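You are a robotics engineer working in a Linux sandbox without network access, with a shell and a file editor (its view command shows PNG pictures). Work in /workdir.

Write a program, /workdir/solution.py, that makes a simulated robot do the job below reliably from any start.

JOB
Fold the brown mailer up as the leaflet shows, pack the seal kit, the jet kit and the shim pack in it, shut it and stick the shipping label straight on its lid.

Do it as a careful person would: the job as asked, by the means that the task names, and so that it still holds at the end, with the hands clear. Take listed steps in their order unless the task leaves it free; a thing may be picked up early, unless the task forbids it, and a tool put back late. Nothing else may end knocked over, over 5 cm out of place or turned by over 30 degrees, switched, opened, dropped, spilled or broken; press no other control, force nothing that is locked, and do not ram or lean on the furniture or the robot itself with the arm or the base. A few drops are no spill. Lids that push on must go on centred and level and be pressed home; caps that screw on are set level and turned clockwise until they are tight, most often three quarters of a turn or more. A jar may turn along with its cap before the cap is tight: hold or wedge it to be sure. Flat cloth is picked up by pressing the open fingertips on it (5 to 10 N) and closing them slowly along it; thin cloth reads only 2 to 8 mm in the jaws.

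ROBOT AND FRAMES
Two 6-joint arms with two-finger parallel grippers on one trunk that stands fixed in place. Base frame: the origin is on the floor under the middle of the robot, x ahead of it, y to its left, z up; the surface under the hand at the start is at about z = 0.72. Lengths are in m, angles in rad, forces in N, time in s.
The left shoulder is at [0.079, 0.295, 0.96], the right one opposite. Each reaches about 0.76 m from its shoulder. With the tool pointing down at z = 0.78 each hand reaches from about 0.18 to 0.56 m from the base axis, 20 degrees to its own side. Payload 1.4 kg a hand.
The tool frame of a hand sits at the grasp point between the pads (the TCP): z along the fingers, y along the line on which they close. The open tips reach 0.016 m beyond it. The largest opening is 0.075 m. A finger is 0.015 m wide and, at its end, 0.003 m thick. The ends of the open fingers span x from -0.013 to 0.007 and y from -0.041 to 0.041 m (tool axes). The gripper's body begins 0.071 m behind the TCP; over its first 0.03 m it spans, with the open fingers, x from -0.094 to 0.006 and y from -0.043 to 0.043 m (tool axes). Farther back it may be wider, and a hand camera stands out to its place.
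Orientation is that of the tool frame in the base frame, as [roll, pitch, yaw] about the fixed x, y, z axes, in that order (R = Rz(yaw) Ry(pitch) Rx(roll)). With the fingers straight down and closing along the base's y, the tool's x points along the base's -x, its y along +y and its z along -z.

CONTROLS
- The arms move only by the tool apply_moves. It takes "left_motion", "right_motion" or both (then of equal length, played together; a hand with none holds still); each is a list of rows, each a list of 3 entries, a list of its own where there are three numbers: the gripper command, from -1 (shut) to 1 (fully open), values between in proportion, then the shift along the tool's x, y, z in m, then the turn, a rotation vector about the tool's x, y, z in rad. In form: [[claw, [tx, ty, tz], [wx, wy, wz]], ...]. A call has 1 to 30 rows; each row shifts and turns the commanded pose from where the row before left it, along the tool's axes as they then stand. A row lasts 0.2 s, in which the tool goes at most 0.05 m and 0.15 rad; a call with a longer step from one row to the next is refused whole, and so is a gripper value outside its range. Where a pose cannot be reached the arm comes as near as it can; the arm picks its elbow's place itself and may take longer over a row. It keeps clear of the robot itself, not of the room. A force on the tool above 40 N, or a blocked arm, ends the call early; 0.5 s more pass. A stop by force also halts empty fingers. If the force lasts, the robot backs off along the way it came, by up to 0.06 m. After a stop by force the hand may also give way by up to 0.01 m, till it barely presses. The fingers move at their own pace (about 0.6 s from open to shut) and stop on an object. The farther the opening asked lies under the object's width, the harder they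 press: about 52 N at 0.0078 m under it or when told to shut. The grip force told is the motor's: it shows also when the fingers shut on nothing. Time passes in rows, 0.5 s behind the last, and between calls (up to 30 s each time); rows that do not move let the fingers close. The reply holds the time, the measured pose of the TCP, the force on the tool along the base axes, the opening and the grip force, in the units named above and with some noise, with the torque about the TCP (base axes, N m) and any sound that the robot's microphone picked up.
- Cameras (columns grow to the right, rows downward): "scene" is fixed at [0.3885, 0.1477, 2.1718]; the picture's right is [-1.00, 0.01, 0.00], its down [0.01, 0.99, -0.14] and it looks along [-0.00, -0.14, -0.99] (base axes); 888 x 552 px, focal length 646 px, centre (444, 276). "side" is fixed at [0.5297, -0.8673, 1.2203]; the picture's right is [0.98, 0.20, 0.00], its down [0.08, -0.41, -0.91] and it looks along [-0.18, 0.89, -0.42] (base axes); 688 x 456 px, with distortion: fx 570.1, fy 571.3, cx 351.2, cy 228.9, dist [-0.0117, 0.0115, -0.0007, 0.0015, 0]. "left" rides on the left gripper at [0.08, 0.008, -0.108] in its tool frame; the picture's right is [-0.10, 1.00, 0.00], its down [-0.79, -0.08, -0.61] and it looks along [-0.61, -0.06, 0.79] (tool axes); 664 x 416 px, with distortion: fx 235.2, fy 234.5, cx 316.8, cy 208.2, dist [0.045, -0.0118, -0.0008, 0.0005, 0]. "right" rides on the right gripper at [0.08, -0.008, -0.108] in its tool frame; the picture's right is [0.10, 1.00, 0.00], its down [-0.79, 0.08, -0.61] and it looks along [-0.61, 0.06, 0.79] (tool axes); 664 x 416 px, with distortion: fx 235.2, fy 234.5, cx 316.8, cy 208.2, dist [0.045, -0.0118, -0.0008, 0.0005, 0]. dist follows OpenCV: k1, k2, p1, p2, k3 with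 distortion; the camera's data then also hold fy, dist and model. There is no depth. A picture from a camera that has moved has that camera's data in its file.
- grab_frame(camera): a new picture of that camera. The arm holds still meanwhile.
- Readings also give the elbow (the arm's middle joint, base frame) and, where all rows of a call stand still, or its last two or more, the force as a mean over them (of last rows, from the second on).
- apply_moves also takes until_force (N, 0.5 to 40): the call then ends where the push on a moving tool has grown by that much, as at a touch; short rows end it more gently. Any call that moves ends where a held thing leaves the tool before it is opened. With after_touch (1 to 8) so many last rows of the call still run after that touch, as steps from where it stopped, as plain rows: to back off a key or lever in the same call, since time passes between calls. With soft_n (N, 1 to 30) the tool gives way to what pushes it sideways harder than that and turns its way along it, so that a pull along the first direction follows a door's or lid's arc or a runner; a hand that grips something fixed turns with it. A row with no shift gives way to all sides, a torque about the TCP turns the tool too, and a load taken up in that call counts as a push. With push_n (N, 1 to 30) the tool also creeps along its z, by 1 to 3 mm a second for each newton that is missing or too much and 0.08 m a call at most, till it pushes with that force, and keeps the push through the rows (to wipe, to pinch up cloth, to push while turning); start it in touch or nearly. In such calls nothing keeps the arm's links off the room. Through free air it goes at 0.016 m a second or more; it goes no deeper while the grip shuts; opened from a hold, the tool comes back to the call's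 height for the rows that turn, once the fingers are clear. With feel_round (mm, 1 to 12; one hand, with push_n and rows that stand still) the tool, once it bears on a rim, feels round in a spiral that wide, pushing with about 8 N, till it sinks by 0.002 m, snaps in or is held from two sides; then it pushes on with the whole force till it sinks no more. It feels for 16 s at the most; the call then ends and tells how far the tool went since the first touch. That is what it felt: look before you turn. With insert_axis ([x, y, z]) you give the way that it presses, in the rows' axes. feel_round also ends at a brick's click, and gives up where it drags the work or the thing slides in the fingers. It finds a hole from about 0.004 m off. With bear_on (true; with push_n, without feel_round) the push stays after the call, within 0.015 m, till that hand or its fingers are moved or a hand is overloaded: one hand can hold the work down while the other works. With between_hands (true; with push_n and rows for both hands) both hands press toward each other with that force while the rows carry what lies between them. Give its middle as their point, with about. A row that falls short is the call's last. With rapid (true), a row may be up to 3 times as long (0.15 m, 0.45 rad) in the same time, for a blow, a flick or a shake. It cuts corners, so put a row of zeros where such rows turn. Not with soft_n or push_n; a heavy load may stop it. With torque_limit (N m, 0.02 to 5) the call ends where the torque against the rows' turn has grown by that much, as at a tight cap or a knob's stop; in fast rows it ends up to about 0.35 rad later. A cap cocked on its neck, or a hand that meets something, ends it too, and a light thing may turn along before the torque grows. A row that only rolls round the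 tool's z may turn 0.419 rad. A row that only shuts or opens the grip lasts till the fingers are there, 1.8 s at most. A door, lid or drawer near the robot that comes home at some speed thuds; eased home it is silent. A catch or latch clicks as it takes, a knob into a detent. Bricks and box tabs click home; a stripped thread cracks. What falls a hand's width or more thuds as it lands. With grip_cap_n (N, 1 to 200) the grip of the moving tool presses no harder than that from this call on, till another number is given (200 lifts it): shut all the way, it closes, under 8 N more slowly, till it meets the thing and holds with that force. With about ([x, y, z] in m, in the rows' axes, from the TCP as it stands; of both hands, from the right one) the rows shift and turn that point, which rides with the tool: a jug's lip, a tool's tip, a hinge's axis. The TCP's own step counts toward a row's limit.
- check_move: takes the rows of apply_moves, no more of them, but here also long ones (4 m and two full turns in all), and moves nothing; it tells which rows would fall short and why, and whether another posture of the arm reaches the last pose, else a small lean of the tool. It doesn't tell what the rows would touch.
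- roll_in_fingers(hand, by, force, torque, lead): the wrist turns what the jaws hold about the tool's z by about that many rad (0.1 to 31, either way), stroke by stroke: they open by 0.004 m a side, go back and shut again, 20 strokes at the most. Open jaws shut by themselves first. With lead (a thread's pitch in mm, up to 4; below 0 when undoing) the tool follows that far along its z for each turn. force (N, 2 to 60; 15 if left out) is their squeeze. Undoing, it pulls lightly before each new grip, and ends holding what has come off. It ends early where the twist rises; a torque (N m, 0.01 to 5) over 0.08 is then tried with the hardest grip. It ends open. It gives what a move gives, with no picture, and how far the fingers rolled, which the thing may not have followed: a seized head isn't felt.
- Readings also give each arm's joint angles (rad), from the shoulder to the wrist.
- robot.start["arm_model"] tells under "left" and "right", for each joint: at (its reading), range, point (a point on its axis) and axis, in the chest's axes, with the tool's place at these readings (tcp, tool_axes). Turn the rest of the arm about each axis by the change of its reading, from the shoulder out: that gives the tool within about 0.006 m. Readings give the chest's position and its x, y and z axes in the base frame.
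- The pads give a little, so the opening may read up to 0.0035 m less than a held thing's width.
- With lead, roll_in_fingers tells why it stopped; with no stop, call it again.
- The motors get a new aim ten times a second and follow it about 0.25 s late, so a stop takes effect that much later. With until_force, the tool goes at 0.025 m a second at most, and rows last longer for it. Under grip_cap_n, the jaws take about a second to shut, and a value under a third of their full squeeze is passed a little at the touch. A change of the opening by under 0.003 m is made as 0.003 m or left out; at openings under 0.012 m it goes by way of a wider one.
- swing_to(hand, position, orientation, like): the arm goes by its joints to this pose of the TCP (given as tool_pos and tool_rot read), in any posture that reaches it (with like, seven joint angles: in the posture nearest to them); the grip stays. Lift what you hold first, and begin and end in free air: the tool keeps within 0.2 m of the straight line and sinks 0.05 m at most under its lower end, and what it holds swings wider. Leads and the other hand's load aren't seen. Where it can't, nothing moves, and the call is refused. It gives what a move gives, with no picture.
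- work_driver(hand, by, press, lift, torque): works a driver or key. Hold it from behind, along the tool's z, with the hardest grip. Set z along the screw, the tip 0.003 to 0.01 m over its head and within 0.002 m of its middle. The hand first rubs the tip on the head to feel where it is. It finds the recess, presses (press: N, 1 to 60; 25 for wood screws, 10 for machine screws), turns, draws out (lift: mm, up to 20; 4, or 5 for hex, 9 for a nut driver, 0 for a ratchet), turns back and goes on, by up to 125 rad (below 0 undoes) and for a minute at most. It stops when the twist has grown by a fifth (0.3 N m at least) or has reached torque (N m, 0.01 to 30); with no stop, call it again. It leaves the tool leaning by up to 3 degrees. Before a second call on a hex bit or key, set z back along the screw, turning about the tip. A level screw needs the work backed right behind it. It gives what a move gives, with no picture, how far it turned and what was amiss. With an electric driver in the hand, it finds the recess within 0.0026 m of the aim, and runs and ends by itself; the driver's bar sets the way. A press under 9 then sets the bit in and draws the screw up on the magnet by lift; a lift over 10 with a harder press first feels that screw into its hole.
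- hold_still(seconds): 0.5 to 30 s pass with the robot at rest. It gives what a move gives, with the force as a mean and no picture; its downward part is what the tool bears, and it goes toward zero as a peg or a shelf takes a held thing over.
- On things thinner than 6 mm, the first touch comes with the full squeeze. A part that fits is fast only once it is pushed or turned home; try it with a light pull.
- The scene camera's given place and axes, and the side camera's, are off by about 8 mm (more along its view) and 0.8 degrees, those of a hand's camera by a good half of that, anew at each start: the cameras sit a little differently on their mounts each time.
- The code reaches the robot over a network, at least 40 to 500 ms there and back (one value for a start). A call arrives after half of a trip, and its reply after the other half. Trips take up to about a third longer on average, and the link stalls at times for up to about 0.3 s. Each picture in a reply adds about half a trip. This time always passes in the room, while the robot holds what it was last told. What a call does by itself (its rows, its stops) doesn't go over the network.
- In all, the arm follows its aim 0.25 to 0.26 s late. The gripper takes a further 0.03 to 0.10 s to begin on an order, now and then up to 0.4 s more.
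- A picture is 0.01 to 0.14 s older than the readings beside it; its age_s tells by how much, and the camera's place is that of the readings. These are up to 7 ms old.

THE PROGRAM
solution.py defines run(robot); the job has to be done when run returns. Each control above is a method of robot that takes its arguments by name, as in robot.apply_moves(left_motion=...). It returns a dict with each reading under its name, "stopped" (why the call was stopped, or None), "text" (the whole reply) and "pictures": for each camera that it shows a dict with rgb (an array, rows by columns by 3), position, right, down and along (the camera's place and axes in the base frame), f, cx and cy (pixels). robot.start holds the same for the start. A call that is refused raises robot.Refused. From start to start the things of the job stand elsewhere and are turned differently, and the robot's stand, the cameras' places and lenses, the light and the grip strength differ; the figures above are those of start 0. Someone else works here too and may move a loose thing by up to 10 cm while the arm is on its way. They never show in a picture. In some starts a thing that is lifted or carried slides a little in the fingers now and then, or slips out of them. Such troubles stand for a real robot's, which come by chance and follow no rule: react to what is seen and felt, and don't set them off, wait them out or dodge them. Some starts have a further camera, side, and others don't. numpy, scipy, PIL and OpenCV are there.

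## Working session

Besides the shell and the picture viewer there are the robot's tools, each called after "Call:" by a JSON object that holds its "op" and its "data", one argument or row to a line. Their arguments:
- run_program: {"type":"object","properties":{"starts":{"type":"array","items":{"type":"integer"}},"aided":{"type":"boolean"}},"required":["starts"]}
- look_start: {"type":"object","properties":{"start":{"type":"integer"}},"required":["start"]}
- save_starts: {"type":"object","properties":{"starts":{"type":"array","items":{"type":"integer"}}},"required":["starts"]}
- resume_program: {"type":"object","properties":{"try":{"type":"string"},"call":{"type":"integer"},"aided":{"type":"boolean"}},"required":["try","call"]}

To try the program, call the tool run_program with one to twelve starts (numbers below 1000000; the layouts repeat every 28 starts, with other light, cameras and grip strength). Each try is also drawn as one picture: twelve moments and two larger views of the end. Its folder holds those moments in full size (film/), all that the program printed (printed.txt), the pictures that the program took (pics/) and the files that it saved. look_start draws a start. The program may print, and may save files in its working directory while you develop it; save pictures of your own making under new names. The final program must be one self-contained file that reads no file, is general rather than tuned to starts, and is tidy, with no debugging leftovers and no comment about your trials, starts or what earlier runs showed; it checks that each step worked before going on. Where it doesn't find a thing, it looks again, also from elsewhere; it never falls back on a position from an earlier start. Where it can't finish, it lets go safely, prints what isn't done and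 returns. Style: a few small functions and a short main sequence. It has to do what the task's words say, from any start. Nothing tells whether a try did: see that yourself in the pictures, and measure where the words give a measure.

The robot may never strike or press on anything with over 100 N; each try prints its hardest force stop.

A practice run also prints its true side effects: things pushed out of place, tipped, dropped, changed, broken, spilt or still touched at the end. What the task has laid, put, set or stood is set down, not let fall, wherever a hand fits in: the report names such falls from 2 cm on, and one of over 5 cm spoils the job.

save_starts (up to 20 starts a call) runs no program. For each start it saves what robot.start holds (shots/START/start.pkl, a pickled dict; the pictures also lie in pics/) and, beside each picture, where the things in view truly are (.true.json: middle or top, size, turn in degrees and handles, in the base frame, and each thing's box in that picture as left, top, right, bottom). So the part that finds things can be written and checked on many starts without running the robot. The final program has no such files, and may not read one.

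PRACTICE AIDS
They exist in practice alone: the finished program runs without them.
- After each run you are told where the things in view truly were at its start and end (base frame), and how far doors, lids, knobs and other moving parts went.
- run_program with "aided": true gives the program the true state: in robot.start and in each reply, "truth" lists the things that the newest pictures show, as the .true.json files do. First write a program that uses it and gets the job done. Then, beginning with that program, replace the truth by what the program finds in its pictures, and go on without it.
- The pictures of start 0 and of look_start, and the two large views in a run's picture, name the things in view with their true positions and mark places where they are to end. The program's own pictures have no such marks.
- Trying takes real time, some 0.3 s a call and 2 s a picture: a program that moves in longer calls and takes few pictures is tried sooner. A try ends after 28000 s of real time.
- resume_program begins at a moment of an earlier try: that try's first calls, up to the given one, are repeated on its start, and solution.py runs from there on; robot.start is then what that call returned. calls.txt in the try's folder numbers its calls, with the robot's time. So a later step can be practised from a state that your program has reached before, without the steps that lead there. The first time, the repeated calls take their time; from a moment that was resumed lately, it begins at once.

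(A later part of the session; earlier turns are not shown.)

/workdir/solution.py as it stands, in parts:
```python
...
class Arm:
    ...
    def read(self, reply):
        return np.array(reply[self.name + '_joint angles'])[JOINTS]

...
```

```bash
cd /workdir; dev/build; cp -r src tmp/src_118; wc solution.py; grep -nE "harness|pickle|open\(|truth|OPT" solution.py | head; python -m pyflakes solution.py 2>&1 | head; python -c "import ast;ast.parse(open('solution.py').read())"; tail -12 solution.py
```

```text
 1731 11311 85076 solution.py
python3.13: No module named pyflakes
        try:
            step(bot)
        except (GiveUp, Upset, bot.robot.Refused) as reason:
            bot.back_off()
            print(f'Stopped: {reason}. Not done:', '; '.join(name for name, _ in steps[i:]))
            return


def run(robot):
    bot = Bot(robot)
    work(bot, STEPS[:-1])
    work(bot, STEPS[-1:])
```

Call:
{"op": "run_program", "data": {
  "starts": [131,132,133,134,135,136,137,138,139,140,141,142],
  "aided": false
}}

```text
start 131: the program ran to its end; ended at 1017 s after 463 calls; force stops 1, the hardest at 58 N; side effects: none; picture: runs/118_start131/film.png
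truly, at the start (base frame, m): brown mailer middle [0.245, -0.17, 0.721], turned -88.0 degrees; seal kit middle [0.55, 0.237, 0.74], turned 67.0 degrees; brown mailer inside top [0.249, -0.17, 0.723], turned -88.0 degrees; jet kit middle [0.403, 0.3, 0.74], turned 67.0 degrees; shim pack middle [0.476, 0.268, 0.74], turned 67.0 degrees; shipping label middle [0.47, -0.406, 0.795], turned -66.0 degrees; brown mailer back wall middle [0.342, -0.166, 0.721], turned to -0.0 degrees (shut 90.0, open 0.0); brown mailer left back ear middle [0.335, -0.039, 0.721], turned to 0.0 degrees (shut 90.0, open 0.0); brown mailer lid middle [0.437, -0.162, 0.721], turned to -0.0 degrees (shut 90.0, open 0.0); brown mailer left outer wall middle [0.239, -0.031, 0.721], turned to 0.0 degrees (shut 90.0, open 0.0); brown mailer right back ear middle [0.345, -0.294, 0.721], turned to 0.0 degrees (shut 90.0, open 0.0); brown mailer left lid wing middle [0.433, -0.044, 0.721], turned to 0.0 degrees (shut 90.0, open 0.0); brown mailer front wall middle [0.148, -0.174, 0.721], turned to 0.0 degrees (shut 90.0, open 0.0); brown mailer left wall top middle [0.238, 0.008, 0.721], turned to 0.0 degrees (shut 90.0, open 0.0); brown mailer right outer wall middle [0.25, -0.309, 0.721], turned to 0.0 degrees (shut 90.0, open 0.0); brown mailer right lid wing middle [0.442, -0.281, 0.721], turned to 0.0 degrees (shut 90.0, open 0.0)
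truly, at the end (base frame, m): brown mailer middle [0.419, 0.006, 0.721], turned -96.0 degrees; seal kit middle [0.407, -0.049, 0.731], turned -7.0 degrees; brown mailer inside top [0.423, 0.005, 0.723], turned -96.0 degrees; jet kit middle [0.417, 0.066, 0.731], turned -6.0 degrees; shim pack middle [0.41, 0.01, 0.731], turned -4.0 degrees; shipping label middle [0.419, -0.01, 0.792], turned -96.0 degrees; brown mailer right wall top middle [0.41, -0.094, 0.793], turned to 89.8 degrees (shut 90.0, open 0.0); brown mailer right front ear middle [0.376, -0.091, 0.756], turned to 89.5 degrees (shut 90.0, open 0.0); brown mailer left wall top middle [0.429, 0.105, 0.792], turned to 93.5 degrees (shut 90.0, open 0.0); brown mailer right lid wing middle [0.412, -0.086, 0.764], turned to 90.2 degrees (shut 90.0, open 0.0); brown mailer left front ear middle [0.395, 0.109, 0.756], turned to 89.6 degrees (shut 90.0, open 0.0); brown mailer right outer wall middle [0.41, -0.097, 0.757], turned to 89.6 degrees (shut 90.0, open 0.0); brown mailer right inner wall middle [0.41, -0.09, 0.758], turned to 89.6 degrees (shut 90.0, open 0.0); brown mailer front wall middle [0.358, 0.012, 0.757], turned to 89.3 degrees (shut 90.0, open 0.0); brown mailer lid middle [0.42, 0.006, 0.79], turned to 91.1 degrees (shut 90.0, open 0.0); brown mailer tuck flap middle [0.361, 0.011, 0.756], turned to 88.5 degrees (shut 90.0, open 0.0)
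truly, parts that move: brown mailer back wall turns from 90 (shut) to 0 (open) degrees: -0 at the start, -0 to 92.2 on the way, 91.1 at the end; brown mailer left back ear turns from 90 (shut) to 0 (open) degrees: 0 at the start, 0 to 172 on the way, 89.6 at the end; brown mailer lid turns from 90 (shut) to 0 (open) degrees: -0 at the start, -1.2 to 91.5 on the way, 91.1 at the end; brown mailer left outer wall turns from 90 (shut) to 0 (open) degrees: 0 at the start, -0.1 to 90.4 on the way, 89.6 at the end; brown mailer right back ear turns from 90 (shut) to 0 (open) degrees: 0 at the start, 0 to 172 on the way, 89.6 at the end; brown mailer left lid wing turns from 90 (shut) to 0 (open) degrees: 0 at the start, 0 to 150.7 on the way, 89.7 at the end; brown mailer front wall turns from 90 (shut) to 0 (open) degrees: 0 at the start, 0 to 143.7 on the way, 89.3 at the end; brown mailer left wall top turns from 90 (shut) to 0 (open) degrees: 0 at the start, -0.2 to 93.6 on the way, 93.5 at the end

start 132: the program ran to its end; ended at 1151 s after 436 calls; force stops 0; side effects: none; picture: runs/118_start132/film.png
truly, at the start (base frame, m): brown mailer middle [0.307, -0.126, 0.721], turned -91.0 degrees; seal kit middle [0.515, 0.381, 0.74], turned 171.0 degrees; brown mailer inside top [0.311, -0.126, 0.723], turned -91.0 degrees; jet kit middle [0.489, 0.224, 0.74], turned 171.0 degrees; shim pack middle [0.502, 0.303, 0.74], turned 171.0 degrees; shipping label middle [0.499, -0.444, 0.795], turned -72.0 degrees; brown mailer left inner wall middle [0.312, 0.09, 0.721], turned to 0.0 degrees (shut 90.0, open 0.0); brown mailer left wall top middle [0.311, 0.052, 0.721], turned to 0.0 degrees (shut 90.0, open 0.0); brown mailer left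 outer wall middle [0.311, 0.013, 0.721], turned to 0.0 degrees (shut 90.0, open 0.0); brown mailer left back ear middle [0.406, -0.001, 0.721], turned to 0.0 degrees (shut 90.0, open 0.0); parts order board middle [0.492, 0.304, 0.734], turned 81.0 degrees; brown mailer front wall middle [0.21, -0.124, 0.721], turned to 0.0 degrees (shut 90.0, open 0.0); brown mailer left front ear middle [0.215, 0.004, 0.721], turned to 0.0 degrees (shut 90.0, open 0.0); brown mailer left lid wing middle [0.503, -0.012, 0.721], turned to 0.0 degrees (shut 90.0, open 0.0); brown mailer back wall middle [0.404, -0.129, 0.721], turned to -0.0 degrees (shut 90.0, open 0.0); brown mailer right front ear middle [0.208, -0.251, 0.721], turned to 0.0 degrees (shut 90.0, open 0.0)
truly, at the end (base frame, m): brown mailer middle [0.407, 0.0, 0.721], turned -94.0 degrees; seal kit middle [0.397, -0.055, 0.731], turned 176.0 degrees; brown mailer inside top [0.411, -0.001, 0.723], turned -94.0 degrees; jet kit middle [0.405, 0.057, 0.731], turned 175.0 degrees; shim pack middle [0.4, 0.002, 0.731], turned 175.0 degrees; shipping label middle [0.408, -0.021, 0.792], turned -95.0 degrees; brown mailer right wall top middle [0.399, -0.1, 0.792], turned to 93.5 degrees (shut 90.0, open 0.0); brown mailer left wall top middle [0.414, 0.099, 0.792], turned to 92.9 degrees (shut 90.0, open 0.0); brown mailer right front ear middle [0.365, -0.098, 0.756], turned to 89.6 degrees (shut 90.0, open 0.0); brown mailer left front ear middle [0.38, 0.102, 0.756], turned to 89.6 degrees (shut 90.0, open 0.0); brown mailer right lid wing middle [0.401, -0.092, 0.764], turned to 90.4 degrees (shut 90.0, open 0.0); brown mailer front wall middle [0.345, 0.004, 0.757], turned to 89.3 degrees (shut 90.0, open 0.0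); brown mailer right outer wall middle [0.399, -0.104, 0.757], turned to 89.6 degrees (shut 90.0, open 0.0); brown mailer lid middle [0.407, 0.0, 0.79], turned to 91.1 degrees (shut 90.0, open 0.0); brown mailer right inner wall middle [0.4, -0.097, 0.757], turned to 85.9 degrees (shut 90.0, open 0.0); brown mailer tuck flap middle [0.348, 0.004, 0.756], turned to 88.5 degrees (shut 90.0, open 0.0)
truly, parts that move: brown mailer left inner wall turns from 90 (shut) to 0 (open) degrees: 0 at the start, -0.1 to 138.5 on the way, 86.5 at the end; brown mailer left wall top turns from 90 (shut) to 0 (open) degrees: 0 at the start, -0.2 to 93.1 on the way, 92.9 at the end; brown mailer left outer wall turns from 90 (shut) to 0 (open) degrees: 0 at the start, -0.1 to 90.4 on the way, 89.6 at the end; brown mailer left back ear turns from 90 (shut) to 0 (open) degrees: 0 at the start, 0 to 172 on the way, 89.6 at the end; brown mailer front wall turns from 90 (shut) to 0 (open) degrees: 0 at the start, 0 to 140.8 on the way, 89.3 at the end; brown mailer left front ear turns from 90 (shut) to 0 (open) degrees: 0 at the start, -35.2 to 164.5 on the way, 89.6 at the end; brown mailer left lid wing turns from 90 (shut) to 0 (open) degrees: 0 at the start, 0 to 150.4 on the way, 89.2 at the end; brown mailer back wall turns from 90 (shut) to 0 (open) degrees: -0 at the start, -0 to 92.2 on the way, 91.1 at the end

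start 133: the program ran to its end; ended at 1003 s after 437 calls; force stops 0; side effects: none; picture: runs/118_start133/film.png
truly, at the start (base frame, m): brown mailer middle [0.302, 0.011, 0.721], turned -113.0 degrees; seal kit middle [0.436, 0.337, 0.74], turned -85.0 degrees; brown mailer inside top [0.305, 0.01, 0.723], turned -113.0 degrees; jet kit middle [0.595, 0.35, 0.74], turned -85.0 degrees; shim pack middle [0.516, 0.343, 0.74], turned -85.0 degrees; shipping label middle [0.51, -0.35, 0.795], turned -92.0 degrees; brown mailer left front ear middle [0.263, 0.166, 0.721], turned to -0.0 degrees (shut 90.0, open 0.0); brown mailer left inner wall middle [0.386, 0.21, 0.721], turned to 0.0 degrees (shut 90.0, open 0.0); brown mailer left wall top middle [0.371, 0.175, 0.721], turned to 0.0 degrees (shut 90.0, open 0.0); brown mailer left outer wall middle [0.356, 0.139, 0.721], turned to 0.0 degrees (shut 90.0, open 0.0); brown mailer right outer wall middle [0.248, -0.117, 0.721], turned to 0.0 degrees (shut 90.0, open 0.0); brown mailer right front ear middle [0.164, -0.069, 0.721], turned to -0.0 degrees (shut 90.0, open 0.0); brown mailer right wall top middle [0.233, -0.153, 0.721], turned to 0.0 degrees (shut 90.0, open 0.0); brown mailer front wall middle [0.213, 0.049, 0.721], turned to 0.0 degrees (shut 90.0, open 0.0); brown mailer right back ear middle [0.34, -0.144, 0.721], turned to 0.0 degrees (shut 90.0, open 0.0); brown mailer back wall middle [0.391, -0.027, 0.721], turned to -0.0 degrees (shut 90.0, open 0.0)
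truly, at the end (base frame, m): brown mailer middle [0.415, 0.011, 0.721], turned -93.0 degrees; seal kit middle [0.409, -0.044, 0.731], turned 178.0 degrees; brown mailer inside top [0.419, 0.011, 0.723], turned -93.0 degrees; jet kit middle [0.411, 0.07, 0.731], turned 177.0 degrees; shim pack middle [0.408, 0.013, 0.731], turned 176.0 degrees; shipping label middle [0.414, -0.005, 0.792], turned -93.0 degrees; brown mailer right wall top middle [0.411, -0.089, 0.792], turned to 93.2 degrees (shut 90.0, open 0.0); brown mailer left wall top middle [0.42, 0.111, 0.792], turned to 93.1 degrees (shut 90.0, open 0.0); brown mailer right front ear middle [0.376, -0.087, 0.756], turned to 89.6 degrees (shut 90.0, open 0.0); brown mailer left front ear middle [0.386, 0.113, 0.756], turned to 89.6 degrees (shut 90.0, open 0.0); brown mailer front wall middle [0.353, 0.014, 0.757], turned to 89.3 degrees (shut 90.0, open 0.0); brown mailer tuck flap middle [0.357, 0.014, 0.756], turned to 88.5 degrees (shut 90.0, open 0.0); brown mailer lid middle [0.416, 0.011, 0.79], turned to 91.1 degrees (shut 90.0, open 0.0); brown mailer right lid wing middle [0.412, -0.08, 0.764], turned to 92.3 degrees (shut 90.0, open 0.0); brown mailer left lid wing middle [0.421, 0.103, 0.764], turned to 91.0 degrees (shut 90.0, open 0.0); brown mailer right outer wall middle [0.41, -0.092, 0.757], turned to 89.6 degrees (shut 90.0, open 0.0)
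truly, parts that move: brown mailer left front ear turns from 90 (shut) to 0 (open) degrees: -0 at the start, -37 to 165.2 on the way, 89.6 at the end; brown mailer left inner wall turns from 90 (shut) to 0 (open) degrees: 0 at the start, 0 to 124.7 on the way, 86.3 at the end; brown mailer left wall top turns from 90 (shut) to 0 (open) degrees: 0 at the start, -0.2 to 93.2 on the way, 93.1 at the end; brown mailer left outer wall turns from 90 (shut) to 0 (open) degrees: 0 at the start, -0.4 to 90.4 on the way, 89.6 at the end; brown mailer right outer wall turns from 90 (shut) to 0 (open) degrees: 0 at the start, -0.1 to 90.4 on the way, 89.6 at the end; brown mailer right front ear turns from 90 (shut) to 0 (open) degrees: -0 at the start, -37 to 165.9 on the way, 89.6 at the end; brown mailer right wall top turns from 90 (shut) to 0 (open) degrees: 0 at the start, -0.2 to 93.3 on the way, 93.2 at the end; brown mailer front wall turns from 90 (shut) to 0 (open) degrees: 0 at the start, 0 to 142.7 on the way, 89.3 at the end

start 134: the program ran to its end; ended at 1112 s after 440 calls; force stops 0; side effects: none; picture: runs/118_start134/film.png
truly, at the start (base frame, m): brown mailer middle [0.37, -0.215, 0.721], turned -84.0 degrees; seal kit middle [0.532, 0.178, 0.74], turned -76.0 degrees; brown mailer inside top [0.374, -0.214, 0.723], turned -84.0 degrees; jet kit middle [0.687, 0.218, 0.74], turned -76.0 degrees; shim pack middle [0.61, 0.198, 0.74], turned -76.0 degrees; shipping label middle [0.511, -0.47, 0.795], turned -79.0 degrees; brown mailer front wall middle [0.274, -0.224, 0.721], turned to 0.0 degrees (shut 90.0, open 0.0); brown mailer left outer wall middle [0.356, -0.077, 0.721], turned to 0.0 degrees (shut 90.0,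 open 0.0); brown mailer left front ear middle [0.262, -0.097, 0.721], turned to -0.0 degrees (shut 90.0, open 0.0); brown mailer back wall middle [0.467, -0.205, 0.721], turned to -0.0 degrees (shut 90.0, open 0.0); brown mailer left wall top middle [0.352, -0.038, 0.721], turned to 0.0 degrees (shut 90.0, open 0.0); brown mailer left back ear middle [0.453, -0.078, 0.721], turned to 0.0 degrees (shut 90.0, open 0.0); brown mailer right outer wall middle [0.384, -0.353, 0.721], turned to 0.0 degrees (shut 90.0, open 0.0); brown mailer left inner wall middle [0.349, 0.0, 0.721], turned to 0.0 degrees (shut 90.0, open 0.0); brown mailer right front ear middle [0.287, -0.351, 0.721], turned to -0.0 degrees (shut 90.0, open 0.0); brown mailer right back ear middle [0.478, -0.332, 0.721], turned to 0.0 degrees (shut 90.0, open 0.0)
truly, at the end (base frame, m): brown mailer middle [0.412, -0.012, 0.721], turned -96.0 degrees; seal kit middle [0.404, -0.067, 0.731], turned 176.0 degrees; brown mailer inside top [0.415, -0.012, 0.723], turned -96.0 degrees; jet kit middle [0.415, 0.046, 0.731], turned 173.0 degrees; shim pack middle [0.407, -0.009, 0.731], turned 170.0 degrees; shipping label middle [0.411, -0.027, 0.792], turned -98.0 degrees; brown mailer right wall top middle [0.401, -0.112, 0.792], turned to 93.3 degrees (shut 90.0, open 0.0); brown mailer left wall top middle [0.422, 0.088, 0.792], turned to 93.3 degrees (shut 90.0, open 0.0); brown mailer right front ear middle [0.367, -0.108, 0.756], turned to 89.6 degrees (shut 90.0, open 0.0); brown mailer left front ear middle [0.388, 0.091, 0.756], turned to 89.5 degrees (shut 90.0, open 0.0); brown mailer right lid wing middle [0.403, -0.103, 0.764], turned to 91.4 degrees (shut 90.0, open 0.0); brown mailer lid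 middle [0.412, -0.012, 0.79], turned to 91.1 degrees (shut 90.0, open 0.0); brown mailer front wall middle [0.35, -0.005, 0.757], turned to 89.3 degrees (shut 90.0, open 0.0); brown mailer right outer wall middle [0.4, -0.115, 0.757], turned to 89.6 degrees (shut 90.0, open 0.0); brown mailer right inner wall middle [0.401, -0.108, 0.757], turned to 86.1 degrees (shut 90.0, open 0.0); brown mailer tuck flap middle [0.353, -0.006, 0.756], turned to 88.5 degrees (shut 90.0, open 0.0)
truly, parts that move: brown mailer front wall turns from 90 (shut) to 0 (open) degrees: 0 at the start, 0 to 141.1 on the way, 89.3 at the end; brown mailer left outer wall turns from 90 (shut) to 0 (open) degrees: 0 at the start, -0.1 to 90.5 on the way, 89.6 at the end; brown mailer left front ear turns from 90 (shut) to 0 (open) degrees: -0 at the start, -35.8 to 164.7 on the way, 89.5 at the end; brown mailer back wall turns from 90 (shut) to 0 (open) degrees: -0 at the start, -0 to 92.2 on the way, 91.1 at the end; brown mailer left wall top turns from 90 (shut) to 0 (open) degrees: 0 at the start, -0.2 to 93.4 on the way, 93.3 at the end; brown mailer left back ear turns from 90 (shut) to 0 (open) degrees: 0 at the start, 0 to 172 on the way, 89.6 at the end; brown mailer right outer wall turns from 90 (shut) to 0 (open) degrees: 0 at the start, -0.1 to 90.4 on the way, 89.6 at the end; brown mailer left inner wall turns from 90 (shut) to 0 (open) degrees: 0 at the start, 0 to 121.4 on the way, 86.1 at the end

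start 135: the program ran to its end; ended at 222 s after 132 calls; force stops 0; side effects: none; picture: runs/118_start135/film.png
truly, at the start (base frame, m): brown mailer middle [0.308, -0.122, 0.721], turned -122.0 degrees; seal kit middle [0.404, 0.297, 0.74], turned -140.0 degrees; brown mailer inside top [0.312, -0.124, 0.723], turned -122.0 degrees; jet kit middle [0.508, 0.175, 0.74], turned -140.0 degrees; shim pack middle [0.456, 0.236, 0.74], turned -140.0 degrees; shipping label middle [0.407, -0.502, 0.795], turned -70.0 degrees; brown mailer front wall middle [0.226, -0.071, 0.721], turned to 0.0 degrees (shut 90.0, open 0.0); brown mailer right front ear middle [0.16, -0.181, 0.721], turned to -0.0 degrees (shut 90.0, open 0.0); brown mailer left front ear middle [0.294, 0.037, 0.721], turned to -0.0 degrees (shut 90.0, open 0.0); brown mailer right outer wall middle [0.235, -0.241, 0.721], turned to 0.0 degrees (shut 90.0, open 0.0); brown mailer left outer wall middle [0.381, -0.004, 0.721], turned to 0.0 degrees (shut 90.0, open 0.0); brown mailer back wall middle [0.391, -0.173, 0.721], turned to -0.0 degrees (shut 90.0, open 0.0); brown mailer right wall top middle [0.215, -0.274, 0.721], turned to 0.0 degrees (shut 90.0, open 0.0); brown mailer left wall top middle [0.402, 0.029, 0.721], turned to 0.0 degrees (shut 90.0, open 0.0); brown mailer right back ear middle [0.322, -0.281, 0.721], turned to 0.0 degrees (shut 90.0, open 0.0); brown mailer left back ear middle [0.457, -0.064, 0.721], turned to 0.0 degrees (shut 90.0, open 0.0)
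truly, at the end (base frame, m): brown mailer middle [0.302, -0.044, 0.722], turned -94.0 degrees; seal kit middle [0.405, 0.305, 0.74], turned -137.0 degrees; brown mailer inside top [0.306, -0.045, 0.723], turned -94.0 degrees; jet kit middle [0.514, 0.188, 0.74], turned -137.0 degrees; shim pack middle [0.46, 0.246, 0.74], turned -137.0 degrees; shipping label middle [0.407, -0.502, 0.795], turned -70.0 degrees; brown mailer left front ear middle [0.215, 0.089, 0.722], turned to 0.1 degrees (shut 90.0, open 0.0); brown mailer left outer wall middle [0.311, 0.094, 0.722], turned to -0.0 degrees (shut 90.0, open 0.0); brown mailer left wall top middle [0.314, 0.133, 0.722], turned to 0.3 degrees (shut 90.0, open 0.0); brown mailer right front ear middle [0.198, -0.165, 0.722], turned to 0.0 degrees (shut 90.0, open 0.0); brown mailer right outer wall middle [0.293, -0.183, 0.722], turned to -0.0 degrees (shut 90.0, open 0.0); brown mailer front wall middle [0.206, -0.038, 0.722], turned to 0.0 degrees (shut 90.0, open 0.0); brown mailer left inner wall middle [0.316, 0.171, 0.722], turned to 0.1 degrees (shut 90.0, open 0.0); brown mailer right wall top middle [0.291, -0.222, 0.722], turned to -0.0 degrees (shut 90.0, open 0.0); brown mailer right back ear middle [0.389, -0.178, 0.722], turned to 0.2 degrees (shut 90.0, open 0.0); brown mailer right inner wall middle [0.288, -0.26, 0.722], turned to 0.0 degrees (shut 90.0, open 0.0)
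truly, parts that move: brown mailer front wall turns from 90 (shut) to 0 (open) degrees: 0 at the start, 0 to 0 on the way, 0 at the end; brown mailer right front ear turns from 90 (shut) to 0 (open) degrees: -0 at the start, -0 to -0 on the way, 0 at the end; brown mailer left front ear turns from 90 (shut) to 0 (open) degrees: -0 at the start, -0 to 0.1 on the way, 0.1 at the end; brown mailer right outer wall turns from 90 (shut) to 0 (open) degrees: 0 at the start, 0 to 0 on the way, -0 at the end; brown mailer left outer wall turns from 90 (shut) to 0 (open) degrees: 0 at the start, 0 to 0 on the way, -0 at the end; brown mailer back wall turns from 90 (shut) to 0 (open) degrees: -0 at the start, -0 to -0 on the way, 0 at the end; brown mailer right wall top turns from 90 (shut) to 0 (open) degrees: 0 at the start, 0 to 0 on the way, -0 at the end; brown mailer left wall top turns from 90 (shut) to 0 (open) degrees: 0 at the start, 0 to 0.3 on the way, 0.3 at the end
Stopped: the mailer does not move. Not done: lay the blank square; crease the inner walls; fold the back ears; crease the back wall; fold the front wall; fold the front ears; square the blank again; roll the sides; stand the box ready; pack the kits; fold the wings; crease the tuck flap; crease the lid; shut the lid; stick the label on

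start 136: the program ran to its end; ended at 907 s after 427 calls; force stops 0; side effects: none; picture: runs/118_start136/film.png
truly, at the start (base frame, m): brown mailer middle [0.377, -0.019, 0.721], turned -99.0 degrees; seal kit middle [0.435, 0.419, 0.74], turned -98.0 degrees; brown mailer inside top [0.381, -0.02, 0.723], turned -99.0 degrees; jet kit middle [0.593, 0.397, 0.74], turned -98.0 degrees; shim pack middle [0.514, 0.408, 0.74], turned -98.0 degrees; shipping label middle [0.529, -0.328, 0.795], turned -68.0 degrees; brown mailer right inner wall middle [0.344, -0.233, 0.721], turned to 0.0 degrees (shut 90.0, open 0.0); brown mailer right wall top middle [0.35, -0.195, 0.721], turned to 0.0 degrees (shut 90.0, open 0.0); brown mailer right outer wall middle [0.356, -0.157, 0.721], turned to 0.0 degrees (shut 90.0, open 0.0); label feeder middle [0.564, -0.314, 0.757], turned -68.0 degrees; brown mailer right front ear middle [0.263, -0.131, 0.721], turned to -0.0 degrees (shut 90.0, open 0.0); brown mailer right back ear middle [0.452, -0.16, 0.721], turned to 0.0 degrees (shut 90.0, open 0.0); parts order board middle [0.512, 0.398, 0.734], turned 172.0 degrees; brown mailer right lid wing middle [0.55, -0.166, 0.721], turned to 0.0 degrees (shut 90.0, open 0.0)
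truly, at the end (base frame, m): brown mailer middle [0.427, 0.003, 0.721], turned -93.0 degrees; seal kit middle [0.418, -0.051, 0.731], turned 176.0 degrees; brown mailer inside top [0.431, 0.003, 0.723], turned -93.0 degrees; jet kit middle [0.426, 0.062, 0.731], turned 174.0 degrees; shim pack middle [0.42, 0.007, 0.731], turned 177.0 degrees; shipping label middle [0.424, -0.015, 0.792], turned -94.0 degrees; brown mailer right wall top middle [0.421, -0.097, 0.792], turned to 93.5 degrees (shut 90.0, open 0.0); brown mailer left wall top middle [0.433, 0.103, 0.792], turned to 93.4 degrees (shut 90.0, open 0.0); brown mailer right front ear middle [0.387, -0.095, 0.756], turned to 89.6 degrees (shut 90.0, open 0.0); brown mailer left front ear middle [0.399, 0.105, 0.756], turned to 89.6 degrees (shut 90.0, open 0.0); brown mailer front wall middle [0.365, 0.007, 0.757], turned to 89.3 degrees (shut 90.0, open 0.0); brown mailer right lid wing middle [0.423, -0.089, 0.764], turned to 89.7 degrees (shut 90.0, open 0.0); brown mailer tuck flap middle [0.368, 0.007, 0.756], turned to 88.5 degrees (shut 90.0, open 0.0); brown mailer right outer wall middle [0.421, -0.1, 0.757], turned to 89.6 degrees (shut 90.0, open 0.0); brown mailer lid middle [0.427, 0.003, 0.79], turned to 91.1 degrees (shut 90.0, open 0.0); brown mailer right inner wall middle [0.422, -0.093, 0.757], turned to 85.9 degrees (shut 90.0, open 0.0)
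truly, parts that move: brown mailer right inner wall turns from 90 (shut) to 0 (open) degrees: 0 at the start, 0 to 119.9 on the way, 85.9 at the end; brown mailer right wall top turns from 90 (shut) to 0 (open) degrees: 0 at the start, -0.2 to 93.6 on the way, 93.5 at the end; brown mailer right outer wall turns from 90 (shut) to 0 (open) degrees: 0 at the start, -0.1 to 90.4 on the way, 89.6 at the end; brown mailer right front ear turns from 90 (shut) to 0 (open) degrees: -0 at the start, -38.5 to 164.4 on the way, 89.6 at the end; brown mailer right back ear turns from 90 (shut) to 0 (open) degrees: 0 at the start, 0 to 172 on the way, 89.6 at the end; brown mailer right lid wing turns from 90 (shut) to 0 (open) degrees: 0 at the start, 0 to 152.4 on the way, 89.7 at the end; brown mailer left inner wall turns from 90 (shut) to 0 (open) degrees: 0 at the start, 0 to 120.9 on the way, 86 at the end; brown mailer left wall top turns from 90 (shut) to 0 (open) degrees: 0 at the start, -0.1 to 93.5 on the way, 93.4 at the end

start 137: the program ran to its end; ended at 960 s after 454 calls; force stops 0; side effects: none; picture: runs/118_start137/film.png
truly, at the start (base frame, m): brown mailer middle [0.3, 0.018, 0.721], turned -87.0 degrees; seal kit middle [0.405, 0.431, 0.74], turned -115.0 degrees; brown mailer inside top [0.304, 0.018, 0.723], turned -87.0 degrees; jet kit middle [0.551, 0.365, 0.74], turned -115.0 degrees; shim pack middle [0.478, 0.398, 0.74], turned -115.0 degrees; shipping label middle [0.469, -0.25, 0.795], turned -76.0 degrees; brown mailer front wall middle [0.203, 0.013, 0.721], turned to 0.0 degrees (shut 90.0, open 0.0); brown mailer back wall middle [0.397, 0.023, 0.721], turned to -0.0 degrees (shut 90.0, open 0.0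); brown mailer right outer wall middle [0.307, -0.121, 0.721], turned to 0.0 degrees (shut 90.0, open 0.0); brown mailer right front ear middle [0.211, -0.114, 0.721], turned to -0.0 degrees (shut 90.0, open 0.0); brown mailer left outer wall middle [0.292, 0.157, 0.721], turned to 0.0 degrees (shut 90.0, open 0.0); brown mailer left front ear middle [0.197, 0.141, 0.721], turned to -0.0 degrees (shut 90.0, open 0.0); brown mailer right wall top middle [0.309, -0.159, 0.721], turned to 0.0 degrees (shut 90.0, open 0.0); brown mailer right back ear middle [0.402, -0.104, 0.721], turned to 0.0 degrees (shut 90.0, open 0.0); brown mailer left back ear middle [0.389, 0.151, 0.721], turned to 0.0 degrees (shut 90.0, open 0.0); brown mailer left wall top middle [0.29, 0.196, 0.721], turned to 0.0 degrees (shut 90.0, open 0.0)
truly, at the end (base frame, m): brown mailer middle [0.424, 0.003, 0.721], turned -95.0 degrees; seal kit middle [0.416, -0.051, 0.731], turned 175.0 degrees; brown mailer inside top [0.428, 0.003, 0.723], turned -95.0 degrees; jet kit middle [0.423, 0.063, 0.731], turned 176.0 degrees; shim pack middle [0.415, 0.008, 0.731], turned 175.0 degrees; shipping label middle [0.419, -0.014, 0.792], turned -95.0 degrees; brown mailer right wall top middle [0.416, -0.097, 0.792], turned to 92.9 degrees (shut 90.0, open 0.0); brown mailer left wall top middle [0.432, 0.103, 0.792], turned to 92.9 degrees (shut 90.0, open 0.0); brown mailer right front ear middle [0.381, -0.094, 0.756], turned to 89.6 degrees (shut 90.0, open 0.0); brown mailer left front ear middle [0.397, 0.106, 0.756], turned to 89.6 degrees (shut 90.0, open 0.0); brown mailer right lid wing middle [0.417, -0.088, 0.764], turned to 90.5 degrees (shut 90.0, open 0.0); brown mailer front wall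 middle [0.362, 0.008, 0.757], turned to 89.3 degrees (shut 90.0, open 0.0); brown mailer tuck flap middle [0.365, 0.008, 0.756], turned to 88.5 degrees (shut 90.0, open 0.0); brown mailer right outer wall middle [0.415, -0.1, 0.757], turned to 89.6 degrees (shut 90.0, open 0.0); brown mailer right inner wall middle [0.416, -0.093, 0.757], turned to 86.5 degrees (shut 90.0, open 0.0); brown mailer lid middle [0.424, 0.003, 0.79], turned to 91.1 degrees (shut 90.0, open 0.0)
truly, parts that move: brown mailer front wall turns from 90 (shut) to 0 (open) degrees: 0 at the start, 0 to 140.6 on the way, 89.3 at the end; brown mailer back wall turns from 90 (shut) to 0 (open) degrees: -0 at the start, -0.2 to 92.2 on the way, 91.1 at the end; brown mailer right outer wall turns from 90 (shut) to 0 (open) degrees: 0 at the start, -0.1 to 90.4 on the way, 89.6 at the end; brown mailer right front ear turns from 90 (shut) to 0 (open) degrees: -0 at the start, -34.6 to 165.6 on the way, 89.6 at the end; brown mailer left outer wall turns from 90 (shut) to 0 (open) degrees: 0 at the start, -0.3 to 90.4 on the way, 89.6 at the end; brown mailer left front ear turns from 90 (shut) to 0 (open) degrees: -0 at the start, -34.6 to 166.6 on the way, 89.6 at the end; brown mailer right wall top turns from 90 (shut) to 0 (open) degrees: 0 at the start, -0.3 to 93 on the way, 92.9 at the end; brown mailer right back ear turns from 90 (shut) to 0 (open) degrees: 0 at the start, 0 to 172 on the way, 89.6 at the end

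start 138: the program ran to its end; ended at 1023 s after 476 calls; force stops 0; side effects: none; picture: runs/118_start138/film.png
truly, at the start (base frame, m): brown mailer middle [0.27, -0.157, 0.721], turned -80.0 degrees; seal kit middle [0.546, 0.216, 0.74], turned 40.0 degrees; brown mailer inside top [0.274, -0.156, 0.723], turned -80.0 degrees; jet kit middle [0.443, 0.338, 0.74], turned 40.0 degrees; shim pack middle [0.495, 0.277, 0.74], turned 40.0 degrees; shipping label middle [0.478, -0.471, 0.795], turned -68.0 degrees; brown mailer back wall middle [0.366, -0.139, 0.721], turned to -0.0 degrees (shut 90.0, open 0.0); brown mailer left back ear middle [0.341, -0.014, 0.721], turned to 0.0 degrees (shut 90.0, open 0.0); brown mailer left outer wall middle [0.245, -0.02, 0.721], turned to 0.0 degrees (shut 90.0, open 0.0); brown mailer front wall middle [0.175, -0.174, 0.721], turned to 0.0 degrees (shut 90.0, open 0.0); brown mailer right back ear middle [0.388, -0.265, 0.721], turned to 0.0 degrees (shut 90.0, open 0.0); brown mailer right outer wall middle [0.296, -0.293, 0.721], turned to 0.0 degrees (shut 90.0, open 0.0); brown mailer lid middle [0.459, -0.122, 0.721], turned to -0.0 degrees (shut 90.0, open 0.0); brown mailer left wall top middle [0.238, 0.018, 0.721], turned to 0.0 degrees (shut 90.0, open 0.0); brown mailer left front ear middle [0.153, -0.049, 0.721], turned to -0.0 degrees (shut 90.0, open 0.0); brown mailer left lid wing middle [0.438, -0.005, 0.721], turned to 0.0 degrees (shut 90.0, open 0.0)
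truly, at the end (base frame, m): brown mailer middle [0.435, -0.001, 0.721], turned -93.0 degrees; seal kit middle [0.432, -0.056, 0.731], turned -2.0 degrees; brown mailer inside top [0.439, -0.001, 0.723], turned -93.0 degrees; jet kit middle [0.436, 0.057, 0.731], turned -2.0 degrees; shim pack middle [0.432, 0.002, 0.731], turned -3.0 degrees; shipping label middle [0.436, -0.019, 0.792], turned -93.0 degrees; brown mailer right wall top middle [0.431, -0.101, 0.792], turned to 93.4 degrees (shut 90.0, open 0.0); brown mailer left wall top middle [0.44, 0.099, 0.792], turned to 92.9 degrees (shut 90.0, open 0.0); brown mailer right front ear middle [0.397, -0.099, 0.756], turned to 89.6 degrees (shut 90.0, open 0.0); brown mailer right lid wing middle [0.432, -0.093, 0.764], turned to 89.4 degrees (shut 90.0, open 0.0); brown mailer front wall middle [0.373, 0.002, 0.757], turned to 89.3 degrees (shut 90.0, open 0.0); brown mailer tuck flap middle [0.376, 0.002, 0.756], turned to 88.5 degrees (shut 90.0, open 0.0); brown mailer lid middle [0.436, -0.001, 0.79], turned to 91.1 degrees (shut 90.0, open 0.0); brown mailer right outer wall middle [0.431, -0.104, 0.757], turned to 89.6 degrees (shut 90.0, open 0.0); brown mailer right inner wall middle [0.431, -0.097, 0.757], turned to 86.0 degrees (shut 90.0, open 0.0); brown mailer left lid wing middle [0.44, 0.092, 0.764], turned to 89.2 degrees (shut 90.0, open 0.0)
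truly, parts that move: brown mailer back wall turns from 90 (shut) to 0 (open) degrees: -0 at the start, -0 to 92.2 on the way, 91.1 at the end; brown mailer left back ear turns from 90 (shut) to 0 (open) degrees: 0 at the start, 0 to 172 on the way, 89.6 at the end; brown mailer left outer wall turns from 90 (shut) to 0 (open) degrees: 0 at the start, -0.1 to 90.4 on the way, 89.6 at the end; brown mailer front wall turns from 90 (shut) to 0 (open) degrees: 0 at the start, 0 to 139.7 on the way, 89.3 at the end; brown mailer right back ear turns from 90 (shut) to 0 (open) degrees: 0 at the start, 0 to 172 on the way, 89.6 at the end; brown mailer right outer wall turns from 90 (shut) to 0 (open) degrees: 0 at the start, -0.2 to 90.4 on the way, 89.6 at the end; brown mailer lid turns from 90 (shut) to 0 (open) degrees: -0 at the start, -1.1 to 91.5 on the way, 91.1 at the end; brown mailer left wall top turns from 90 (shut) to 0 (open) degrees: 0 at the start, -0.1 to 93 on the way, 92.9 at the end

start 139: the program ran to its end; ended at 1015 s after 459 calls; force stops 0; side effects: none; picture: runs/118_start139/film.png
truly, at the start (base frame, m): brown mailer middle [0.365, -0.113, 0.721], turned -78.0 degrees; seal kit middle [0.462, 0.288, 0.74], turned -139.0 degrees; brown mailer inside top [0.369, -0.112, 0.723], turned -78.0 degrees; jet kit middle [0.567, 0.167, 0.74], turned -139.0 degrees; shim pack middle [0.515, 0.228, 0.74], turned -139.0 degrees; shipping label middle [0.481, -0.431, 0.795], turned -102.0 degrees; brown mailer left inner wall middle [0.319, 0.098, 0.721], turned to 0.0 degrees (shut 90.0, open 0.0); brown mailer left wall top middle [0.327, 0.061, 0.721], turned to 0.0 degrees (shut 90.0, open 0.0); brown mailer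 left outer wall middle [0.335, 0.023, 0.721], turned to 0.0 degrees (shut 90.0, open 0.0); brown mailer left back ear middle [0.431, 0.032, 0.721], turned to 0.0 degrees (shut 90.0, open 0.0); parts order board middle [0.507, 0.221, 0.734], turned 131.0 degrees; brown mailer front wall middle [0.271, -0.134, 0.721], turned to 0.0 degrees (shut 90.0, open 0.0); brown mailer right front ear middle [0.299, -0.258, 0.721], turned to -0.0 degrees (shut 90.0, open 0.0); brown mailer left lid wing middle [0.528, 0.044, 0.721], turned to 0.0 degrees (shut 90.0, open 0.0); brown mailer left front ear middle [0.244, -0.009, 0.721], turned to -0.0 degrees (shut 90.0, open 0.0); brown mailer right outer wall middle [0.395, -0.249, 0.721], turned to 0.0 degrees (shut 90.0, open 0.0)
truly, at the end (base frame, m): brown mailer middle [0.42, -0.002, 0.721], turned -94.0 degrees; seal kit middle [0.408, -0.056, 0.731], turned 175.0 degrees; brown mailer inside top [0.424, -0.002, 0.723], turned -94.0 degrees; jet kit middle [0.418, 0.057, 0.731], turned -5.0 degrees; shim pack middle [0.415, 0.001, 0.731], turned 176.0 degrees; shipping label middle [0.419, -0.02, 0.792], turned -97.0 degrees; brown mailer right wall top middle [0.412, -0.102, 0.792], turned to 93.5 degrees (shut 90.0, open 0.0); brown mailer left wall top middle [0.427, 0.098, 0.792], turned to 92.9 degrees (shut 90.0, open 0.0); brown mailer right front ear middle [0.378, -0.099, 0.756], turned to 89.6 degrees (shut 90.0, open 0.0); brown mailer left front ear middle [0.393, 0.101, 0.756], turned to 89.6 degrees (shut 90.0, open 0.0); brown mailer right lid wing middle [0.414, -0.092, 0.764], turned to 92.3 degrees (shut 90.0, open 0.0); brown mailer front wall middle [0.358, 0.003, 0.757], turned to 89.3 degrees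 (shut 90.0, open 0.0); brown mailer tuck flap middle [0.361, 0.003, 0.756], turned to 88.5 degrees (shut 90.0, open 0.0); brown mailer right outer wall middle [0.412, -0.105, 0.757], turned to 89.6 degrees (shut 90.0, open 0.0); brown mailer right inner wall middle [0.412, -0.098, 0.757], turned to 85.9 degrees (shut 90.0, open 0.0); brown mailer lid middle [0.42, -0.002, 0.79], turned to 91.1 degrees (shut 90.0, open 0.0)
truly, parts that move: brown mailer left inner wall turns from 90 (shut) to 0 (open) degrees: 0 at the start, 0 to 133.8 on the way, 86.6 at the end; brown mailer left wall top turns from 90 (shut) to 0 (open) degrees: 0 at the start, -0.2 to 93.1 on the way, 92.9 at the end; brown mailer left outer wall turns from 90 (shut) to 0 (open) degrees: 0 at the start, -0.1 to 90.4 on the way, 89.6 at the end; brown mailer left back ear turns from 90 (shut) to 0 (open) degrees: 0 at the start, 0 to 172 on the way, 89.6 at the end; brown mailer front wall turns from 90 (shut) to 0 (open) degrees: 0 at the start, 0 to 140.5 on the way, 89.3 at the end; brown mailer right front ear turns from 90 (shut) to 0 (open) degrees: -0 at the start, -34.5 to 165.8 on the way, 89.6 at the end; brown mailer left lid wing turns from 90 (shut) to 0 (open) degrees: 0 at the start, 0 to 153.7 on the way, 91.6 at the end; brown mailer left front ear turns from 90 (shut) to 0 (open) degrees: -0 at the start, -34.5 to 164.1 on the way, 89.6 at the end

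start 140: the program ran to its end; ended at 1039 s after 482 calls; force stops 0; side effects: none; picture: runs/118_start140/film.png
truly, at the start (base frame, m): brown mailer middle [0.291, -0.089, 0.721], turned -71.0 degrees; seal kit middle [0.451, 0.237, 0.74], turned 26.0 degrees; brown mailer inside top [0.295, -0.088, 0.723], turned -71.0 degrees; jet kit middle [0.381, 0.382, 0.74], turned 26.0 degrees; shim pack middle [0.416, 0.31, 0.74], turned 26.0 degrees; shipping label middle [0.422, -0.358, 0.795], turned -113.0 degrees; brown mailer back wall middle [0.384, -0.058, 0.721], turned to -0.0 degrees (shut 90.0, open 0.0); brown mailer left back ear middle [0.341, 0.063, 0.721], turned to 0.0 degrees (shut 90.0, open 0.0); brown mailer left lid wing middle [0.436, 0.085, 0.721], turned to 0.0 degrees (shut 90.0, open 0.0); brown mailer front wall middle [0.2, -0.12, 0.721], turned to 0.0 degrees (shut 90.0, open 0.0); brown mailer right outer wall middle [0.336, -0.221, 0.721], turned to 0.0 degrees (shut 90.0, open 0.0); brown mailer right back ear middle [0.423, -0.179, 0.721], turned to 0.0 degrees (shut 90.0, open 0.0); parts order board middle [0.425, 0.314, 0.734], turned -64.0 degrees; brown mailer left outer wall middle [0.247, 0.043, 0.721], turned to 0.0 degrees (shut 90.0, open 0.0); brown mailer left inner wall middle [0.222, 0.116, 0.721], turned to 0.0 degrees (shut 90.0, open 0.0); brown mailer left wall top middle [0.234, 0.079, 0.721], turned to 0.0 degrees (shut 90.0, open 0.0)
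truly, at the end (base frame, m): brown mailer middle [0.428, -0.005, 0.721], turned -96.0 degrees; seal kit middle [0.417, -0.059, 0.731], turned -5.0 degrees; brown mailer inside top [0.432, -0.005, 0.723], turned -96.0 degrees; jet kit middle [0.426, 0.056, 0.731], turned -5.0 degrees; shim pack middle [0.42, -0.001, 0.731], turned -6.0 degrees; shipping label middle [0.424, -0.02, 0.792], turned -97.0 degrees; label feeder middle [0.457, -0.373, 0.757], turned -113.0 degrees; parts order board middle [0.429, 0.312, 0.734], turned -62.0 degrees
truly, parts that move: brown mailer back wall turns from 90 (shut) to 0 (open) degrees: -0 at the start, -0 to 92.2 on the way, 91 at the end; brown mailer left back ear turns from 90 (shut) to 0 (open) degrees: 0 at the start, 0 to 172 on the way, 89.6 at the end; brown mailer left lid wing turns from 90 (shut) to 0 (open) degrees: 0 at the start, 0 to 150.7 on the way, 89.7 at the end; brown mailer front wall turns from 90 (shut) to 0 (open) degrees: 0 at the start, 0 to 141.3 on the way, 89.3 at the end; brown mailer right outer wall turns from 90 (shut) to 0 (open) degrees: 0 at the start, 0 to 90.4 on the way, 89.6 at the end; brown mailer right back ear turns from 90 (shut) to 0 (open) degrees: 0 at the start, 0 to 172 on the way, 89.6 at the end; brown mailer left outer wall turns from 90 (shut) to 0 (open) degrees: 0 at the start, 0 to 90.4 on the way, 89.6 at the end; brown mailer left inner wall turns from 90 (shut) to 0 (open) degrees: 0 at the start, 0 to 133.7 on the way, 87.2 at the end

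start 141: the program ran to its end; ended at 959 s after 454 calls; force stops 0; side effects: none; picture: runs/118_start141/film.png
truly, at the start (base frame, m): brown mailer middle [0.358, 0.066, 0.721], turned -83.0 degrees; seal kit middle [0.661, 0.403, 0.74], turned 82.0 degrees; brown mailer inside top [0.361, 0.067, 0.723], turned -83.0 degrees; jet kit middle [0.502, 0.425, 0.74], turned 82.0 degrees; shim pack middle [0.582, 0.414, 0.74], turned 82.0 degrees; shipping label middle [0.553, -0.318, 0.795], turned -59.0 degrees; brown mailer right front ear middle [0.277, -0.072, 0.721], turned to 0.0 degrees (shut 90.0, open 0.0); brown mailer left inner wall middle [0.333, 0.281, 0.721], turned to 0.0 degrees (shut 90.0, open 0.0); brown mailer left wall top middle [0.337, 0.243, 0.721], turned to 0.0 degrees (shut 90.0, open 0.0); brown mailer front wall middle [0.261, 0.055, 0.721], turned to 0.0 degrees (shut 90.0, open 0.0); brown mailer right outer wall middle [0.373, -0.072, 0.721], turned to 0.0 degrees (shut 90.0, open 0.0); brown mailer right wall top middle [0.378, -0.111, 0.721], turned to 0.0 degrees (shut 90.0, open 0.0); brown mailer left outer wall middle [0.342, 0.204, 0.721], turned to 0.0 degrees (shut 90.0, open 0.0); brown mailer right inner wall middle [0.382, -0.149, 0.721], turned to 0.0 degrees (shut 90.0, open 0.0); brown mailer left back ear middle [0.438, 0.204, 0.721], turned to 0.0 degrees (shut 90.0, open 0.0); brown mailer left front ear middle [0.248, 0.182, 0.721], turned to 0.0 degrees (shut 90.0, open 0.0)
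truly, at the end (base frame, m): brown mailer middle [0.427, 0.002, 0.721], turned -94.0 degrees; seal kit middle [0.419, -0.052, 0.731], turned -4.0 degrees; brown mailer inside top [0.431, 0.002, 0.723], turned -94.0 degrees; jet kit middle [0.424, 0.061, 0.731], turned -5.0 degrees; shim pack middle [0.419, 0.005, 0.731], turned -4.0 degrees; shipping label middle [0.426, -0.016, 0.792], turned -95.0 degrees; brown mailer right wall top middle [0.42, -0.097, 0.792], turned to 93.3 degrees (shut 90.0, open 0.0); brown mailer left wall top middle [0.435, 0.102, 0.792], turned to 91.7 degrees (shut 90.0, open 0.0); brown mailer right front ear middle [0.386, -0.095, 0.756], turned to 89.6 degrees (shut 90.0, open 0.0); brown mailer left front ear middle [0.401, 0.105, 0.756], turned to 89.6 degrees (shut 90.0, open 0.0); brown mailer front wall middle [0.366, 0.007, 0.757], turned to 89.3 degrees (shut 90.0, open 0.0); brown mailer tuck flap middle [0.369, 0.007, 0.756], turned to 88.5 degrees (shut 90.0, open 0.0); brown mailer right lid wing middle [0.422, -0.09, 0.764], turned to 89.4 degrees (shut 90.0, open 0.0); brown mailer lid middle [0.428, 0.002, 0.79], turned to 91.1 degrees (shut 90.0, open 0.0); brown mailer right outer wall middle [0.42, -0.101, 0.757], turned to 89.6 degrees (shut 90.0, open 0.0); brown mailer left lid wing middle [0.435, 0.094, 0.764], turned to 89.8 degrees (shut 90.0, open 0.0)
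truly, parts that move: brown mailer right front ear turns from 90 (shut) to 0 (open) degrees: 0 at the start, -37.4 to 166.1 on the way, 89.6 at the end; brown mailer left inner wall turns from 90 (shut) to 0 (open) degrees: 0 at the start, 0 to 111.7 on the way, 87.7 at the end; brown mailer left wall top turns from 90 (shut) to 0 (open) degrees: 0 at the start, -0.1 to 91.8 on the way, 91.7 at the end; brown mailer front wall turns from 90 (shut) to 0 (open) degrees: 0 at the start, 0 to 143.5 on the way, 89.3 at the end; brown mailer right outer wall turns from 90 (shut) to 0 (open) degrees: 0 at the start, -0.6 to 90.4 on the way, 89.6 at the end; brown mailer right wall top turns from 90 (shut) to 0 (open) degrees: 0 at the start, 0 to 93.4 on the way, 93.3 at the end; brown mailer left outer wall turns from 90 (shut) to 0 (open) degrees: 0 at the start, -0.1 to 90.7 on the way, 89.6 at the end; brown mailer right inner wall turns from 90 (shut) to 0 (open) degrees: 0 at the start, 0 to 112.6 on the way, 86.1 at the end

start 142: the program ran to its end; ended at 998 s after 484 calls; force stops 2, the hardest at 40 N; side effects: none; picture: runs/118_start142/film.png
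truly, at the start (base frame, m): brown mailer middle [0.417, -0.135, 0.721], turned -58.0 degrees; seal kit middle [0.543, 0.308, 0.74], turned -117.0 degrees; brown mailer inside top [0.421, -0.133, 0.723], turned -58.0 degrees; jet kit middle [0.685, 0.235, 0.74], turned -117.0 degrees; shim pack middle [0.614, 0.272, 0.74], turned -117.0 degrees; shipping label middle [0.53, -0.442, 0.795], turned -83.0 degrees; brown mailer left front ear middle [0.269, -0.076, 0.721], turned to -0.0 degrees (shut 90.0, open 0.0); brown mailer front wall middle [0.335, -0.186, 0.721], turned to 0.0 degrees (shut 90.0, open 0.0); brown mailer left outer wall middle [0.344, -0.017, 0.721], turned to 0.0 degrees (shut 90.0, open 0.0); brown mailer left wall top middle [0.324, 0.017, 0.721], turned to 0.0 degrees (shut 90.0, open 0.0); brown mailer left inner wall middle [0.304, 0.049, 0.721], turned to 0.0 degrees (shut 90.0, open 0.0); brown mailer left back ear middle [0.432, 0.024, 0.721], turned to 0.0 degrees (shut 90.0, open 0.0); brown mailer back wall middle [0.5, -0.084, 0.721], turned to -0.0 degrees (shut 90.0, open 0.0); brown mailer right front ear middle [0.402, -0.294, 0.721], turned to -0.0 degrees (shut 90.0, open 0.0); brown mailer right outer wall middle [0.49, -0.253, 0.721], turned to 0.0 degrees (shut 90.0, open 0.0); brown mailer right wall top middle [0.51, -0.287, 0.721], turned to 0.0 degrees (shut 90.0, open 0.0)
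truly, at the end (base frame, m): brown mailer middle [0.409, 0.004, 0.721], turned -96.0 degrees; seal kit middle [0.396, -0.045, 0.731], turned 173.0 degrees; brown mailer inside top [0.413, 0.003, 0.723], turned -96.0 degrees; jet kit middle [0.408, 0.066, 0.731], turned 174.0 degrees; shim pack middle [0.402, 0.011, 0.731], turned 174.0 degrees; shipping label middle [0.406, -0.012, 0.792], turned -97.0 degrees; brown mailer right wall top middle [0.398, -0.096, 0.792], turned to 92.8 degrees (shut 90.0, open 0.0); brown mailer right front ear middle [0.364, -0.092, 0.756], turned to 89.6 degrees (shut 90.0, open 0.0); brown mailer left wall top middle [0.42, 0.103, 0.792], turned to 93.4 degrees (shut 90.0, open 0.0); brown mailer right lid wing middle [0.4, -0.088, 0.764], turned to 89.6 degrees (shut 90.0, open 0.0); brown mailer left front ear middle [0.386, 0.107, 0.756], turned to 89.6 degrees (shut 90.0, open 0.0); brown mailer front wall middle [0.347, 0.011, 0.757], turned to 89.3 degrees (shut 90.0, open 0.0); brown mailer right outer wall middle [0.398, -0.099, 0.757], turned to 89.6 degrees (shut 90.0, open 0.0); brown mailer tuck flap middle [0.35, 0.01, 0.756], turned to 88.5 degrees (shut 90.0, open 0.0); brown mailer right inner wall middle [0.398, -0.092, 0.757], turned to 86.7 degrees (shut 90.0, open 0.0); brown mailer lid middle [0.409, 0.004, 0.79], turned to 91.1 degrees (shut 90.0, open 0.0)
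truly, parts that move: brown mailer left front ear turns from 90 (shut) to 0 (open) degrees: -0 at the start, -34.3 to 165.5 on the way, 89.6 at the end; brown mailer front wall turns from 90 (shut) to 0 (open) degrees: 0 at the start, -0.1 to 140.8 on the way, 89.3 at the end; brown mailer left outer wall turns from 90 (shut) to 0 (open) degrees: 0 at the start, 0 to 90.4 on the way, 89.6 at the end; brown mailer left wall top turns from 90 (shut) to 0 (open) degrees: 0 at the start, -0.5 to 93.5 on the way, 93.4 at the end; brown mailer left inner wall turns from 90 (shut) to 0 (open) degrees: 0 at the start, 0 to 121 on the way, 86.1 at the end; brown mailer left back ear turns from 90 (shut) to 0 (open) degrees: 0 at the start, 0 to 172 on the way, 89.6 at the end; brown mailer back wall turns from 90 (shut) to 0 (open) degrees: -0 at the start, -0.2 to 92.2 on the way, 91.1 at the end; brown mailer right front ear turns from 90 (shut) to 0 (open) degrees: -0 at the start, -34.3 to 164.8 on the way, 89.6 at the end
```

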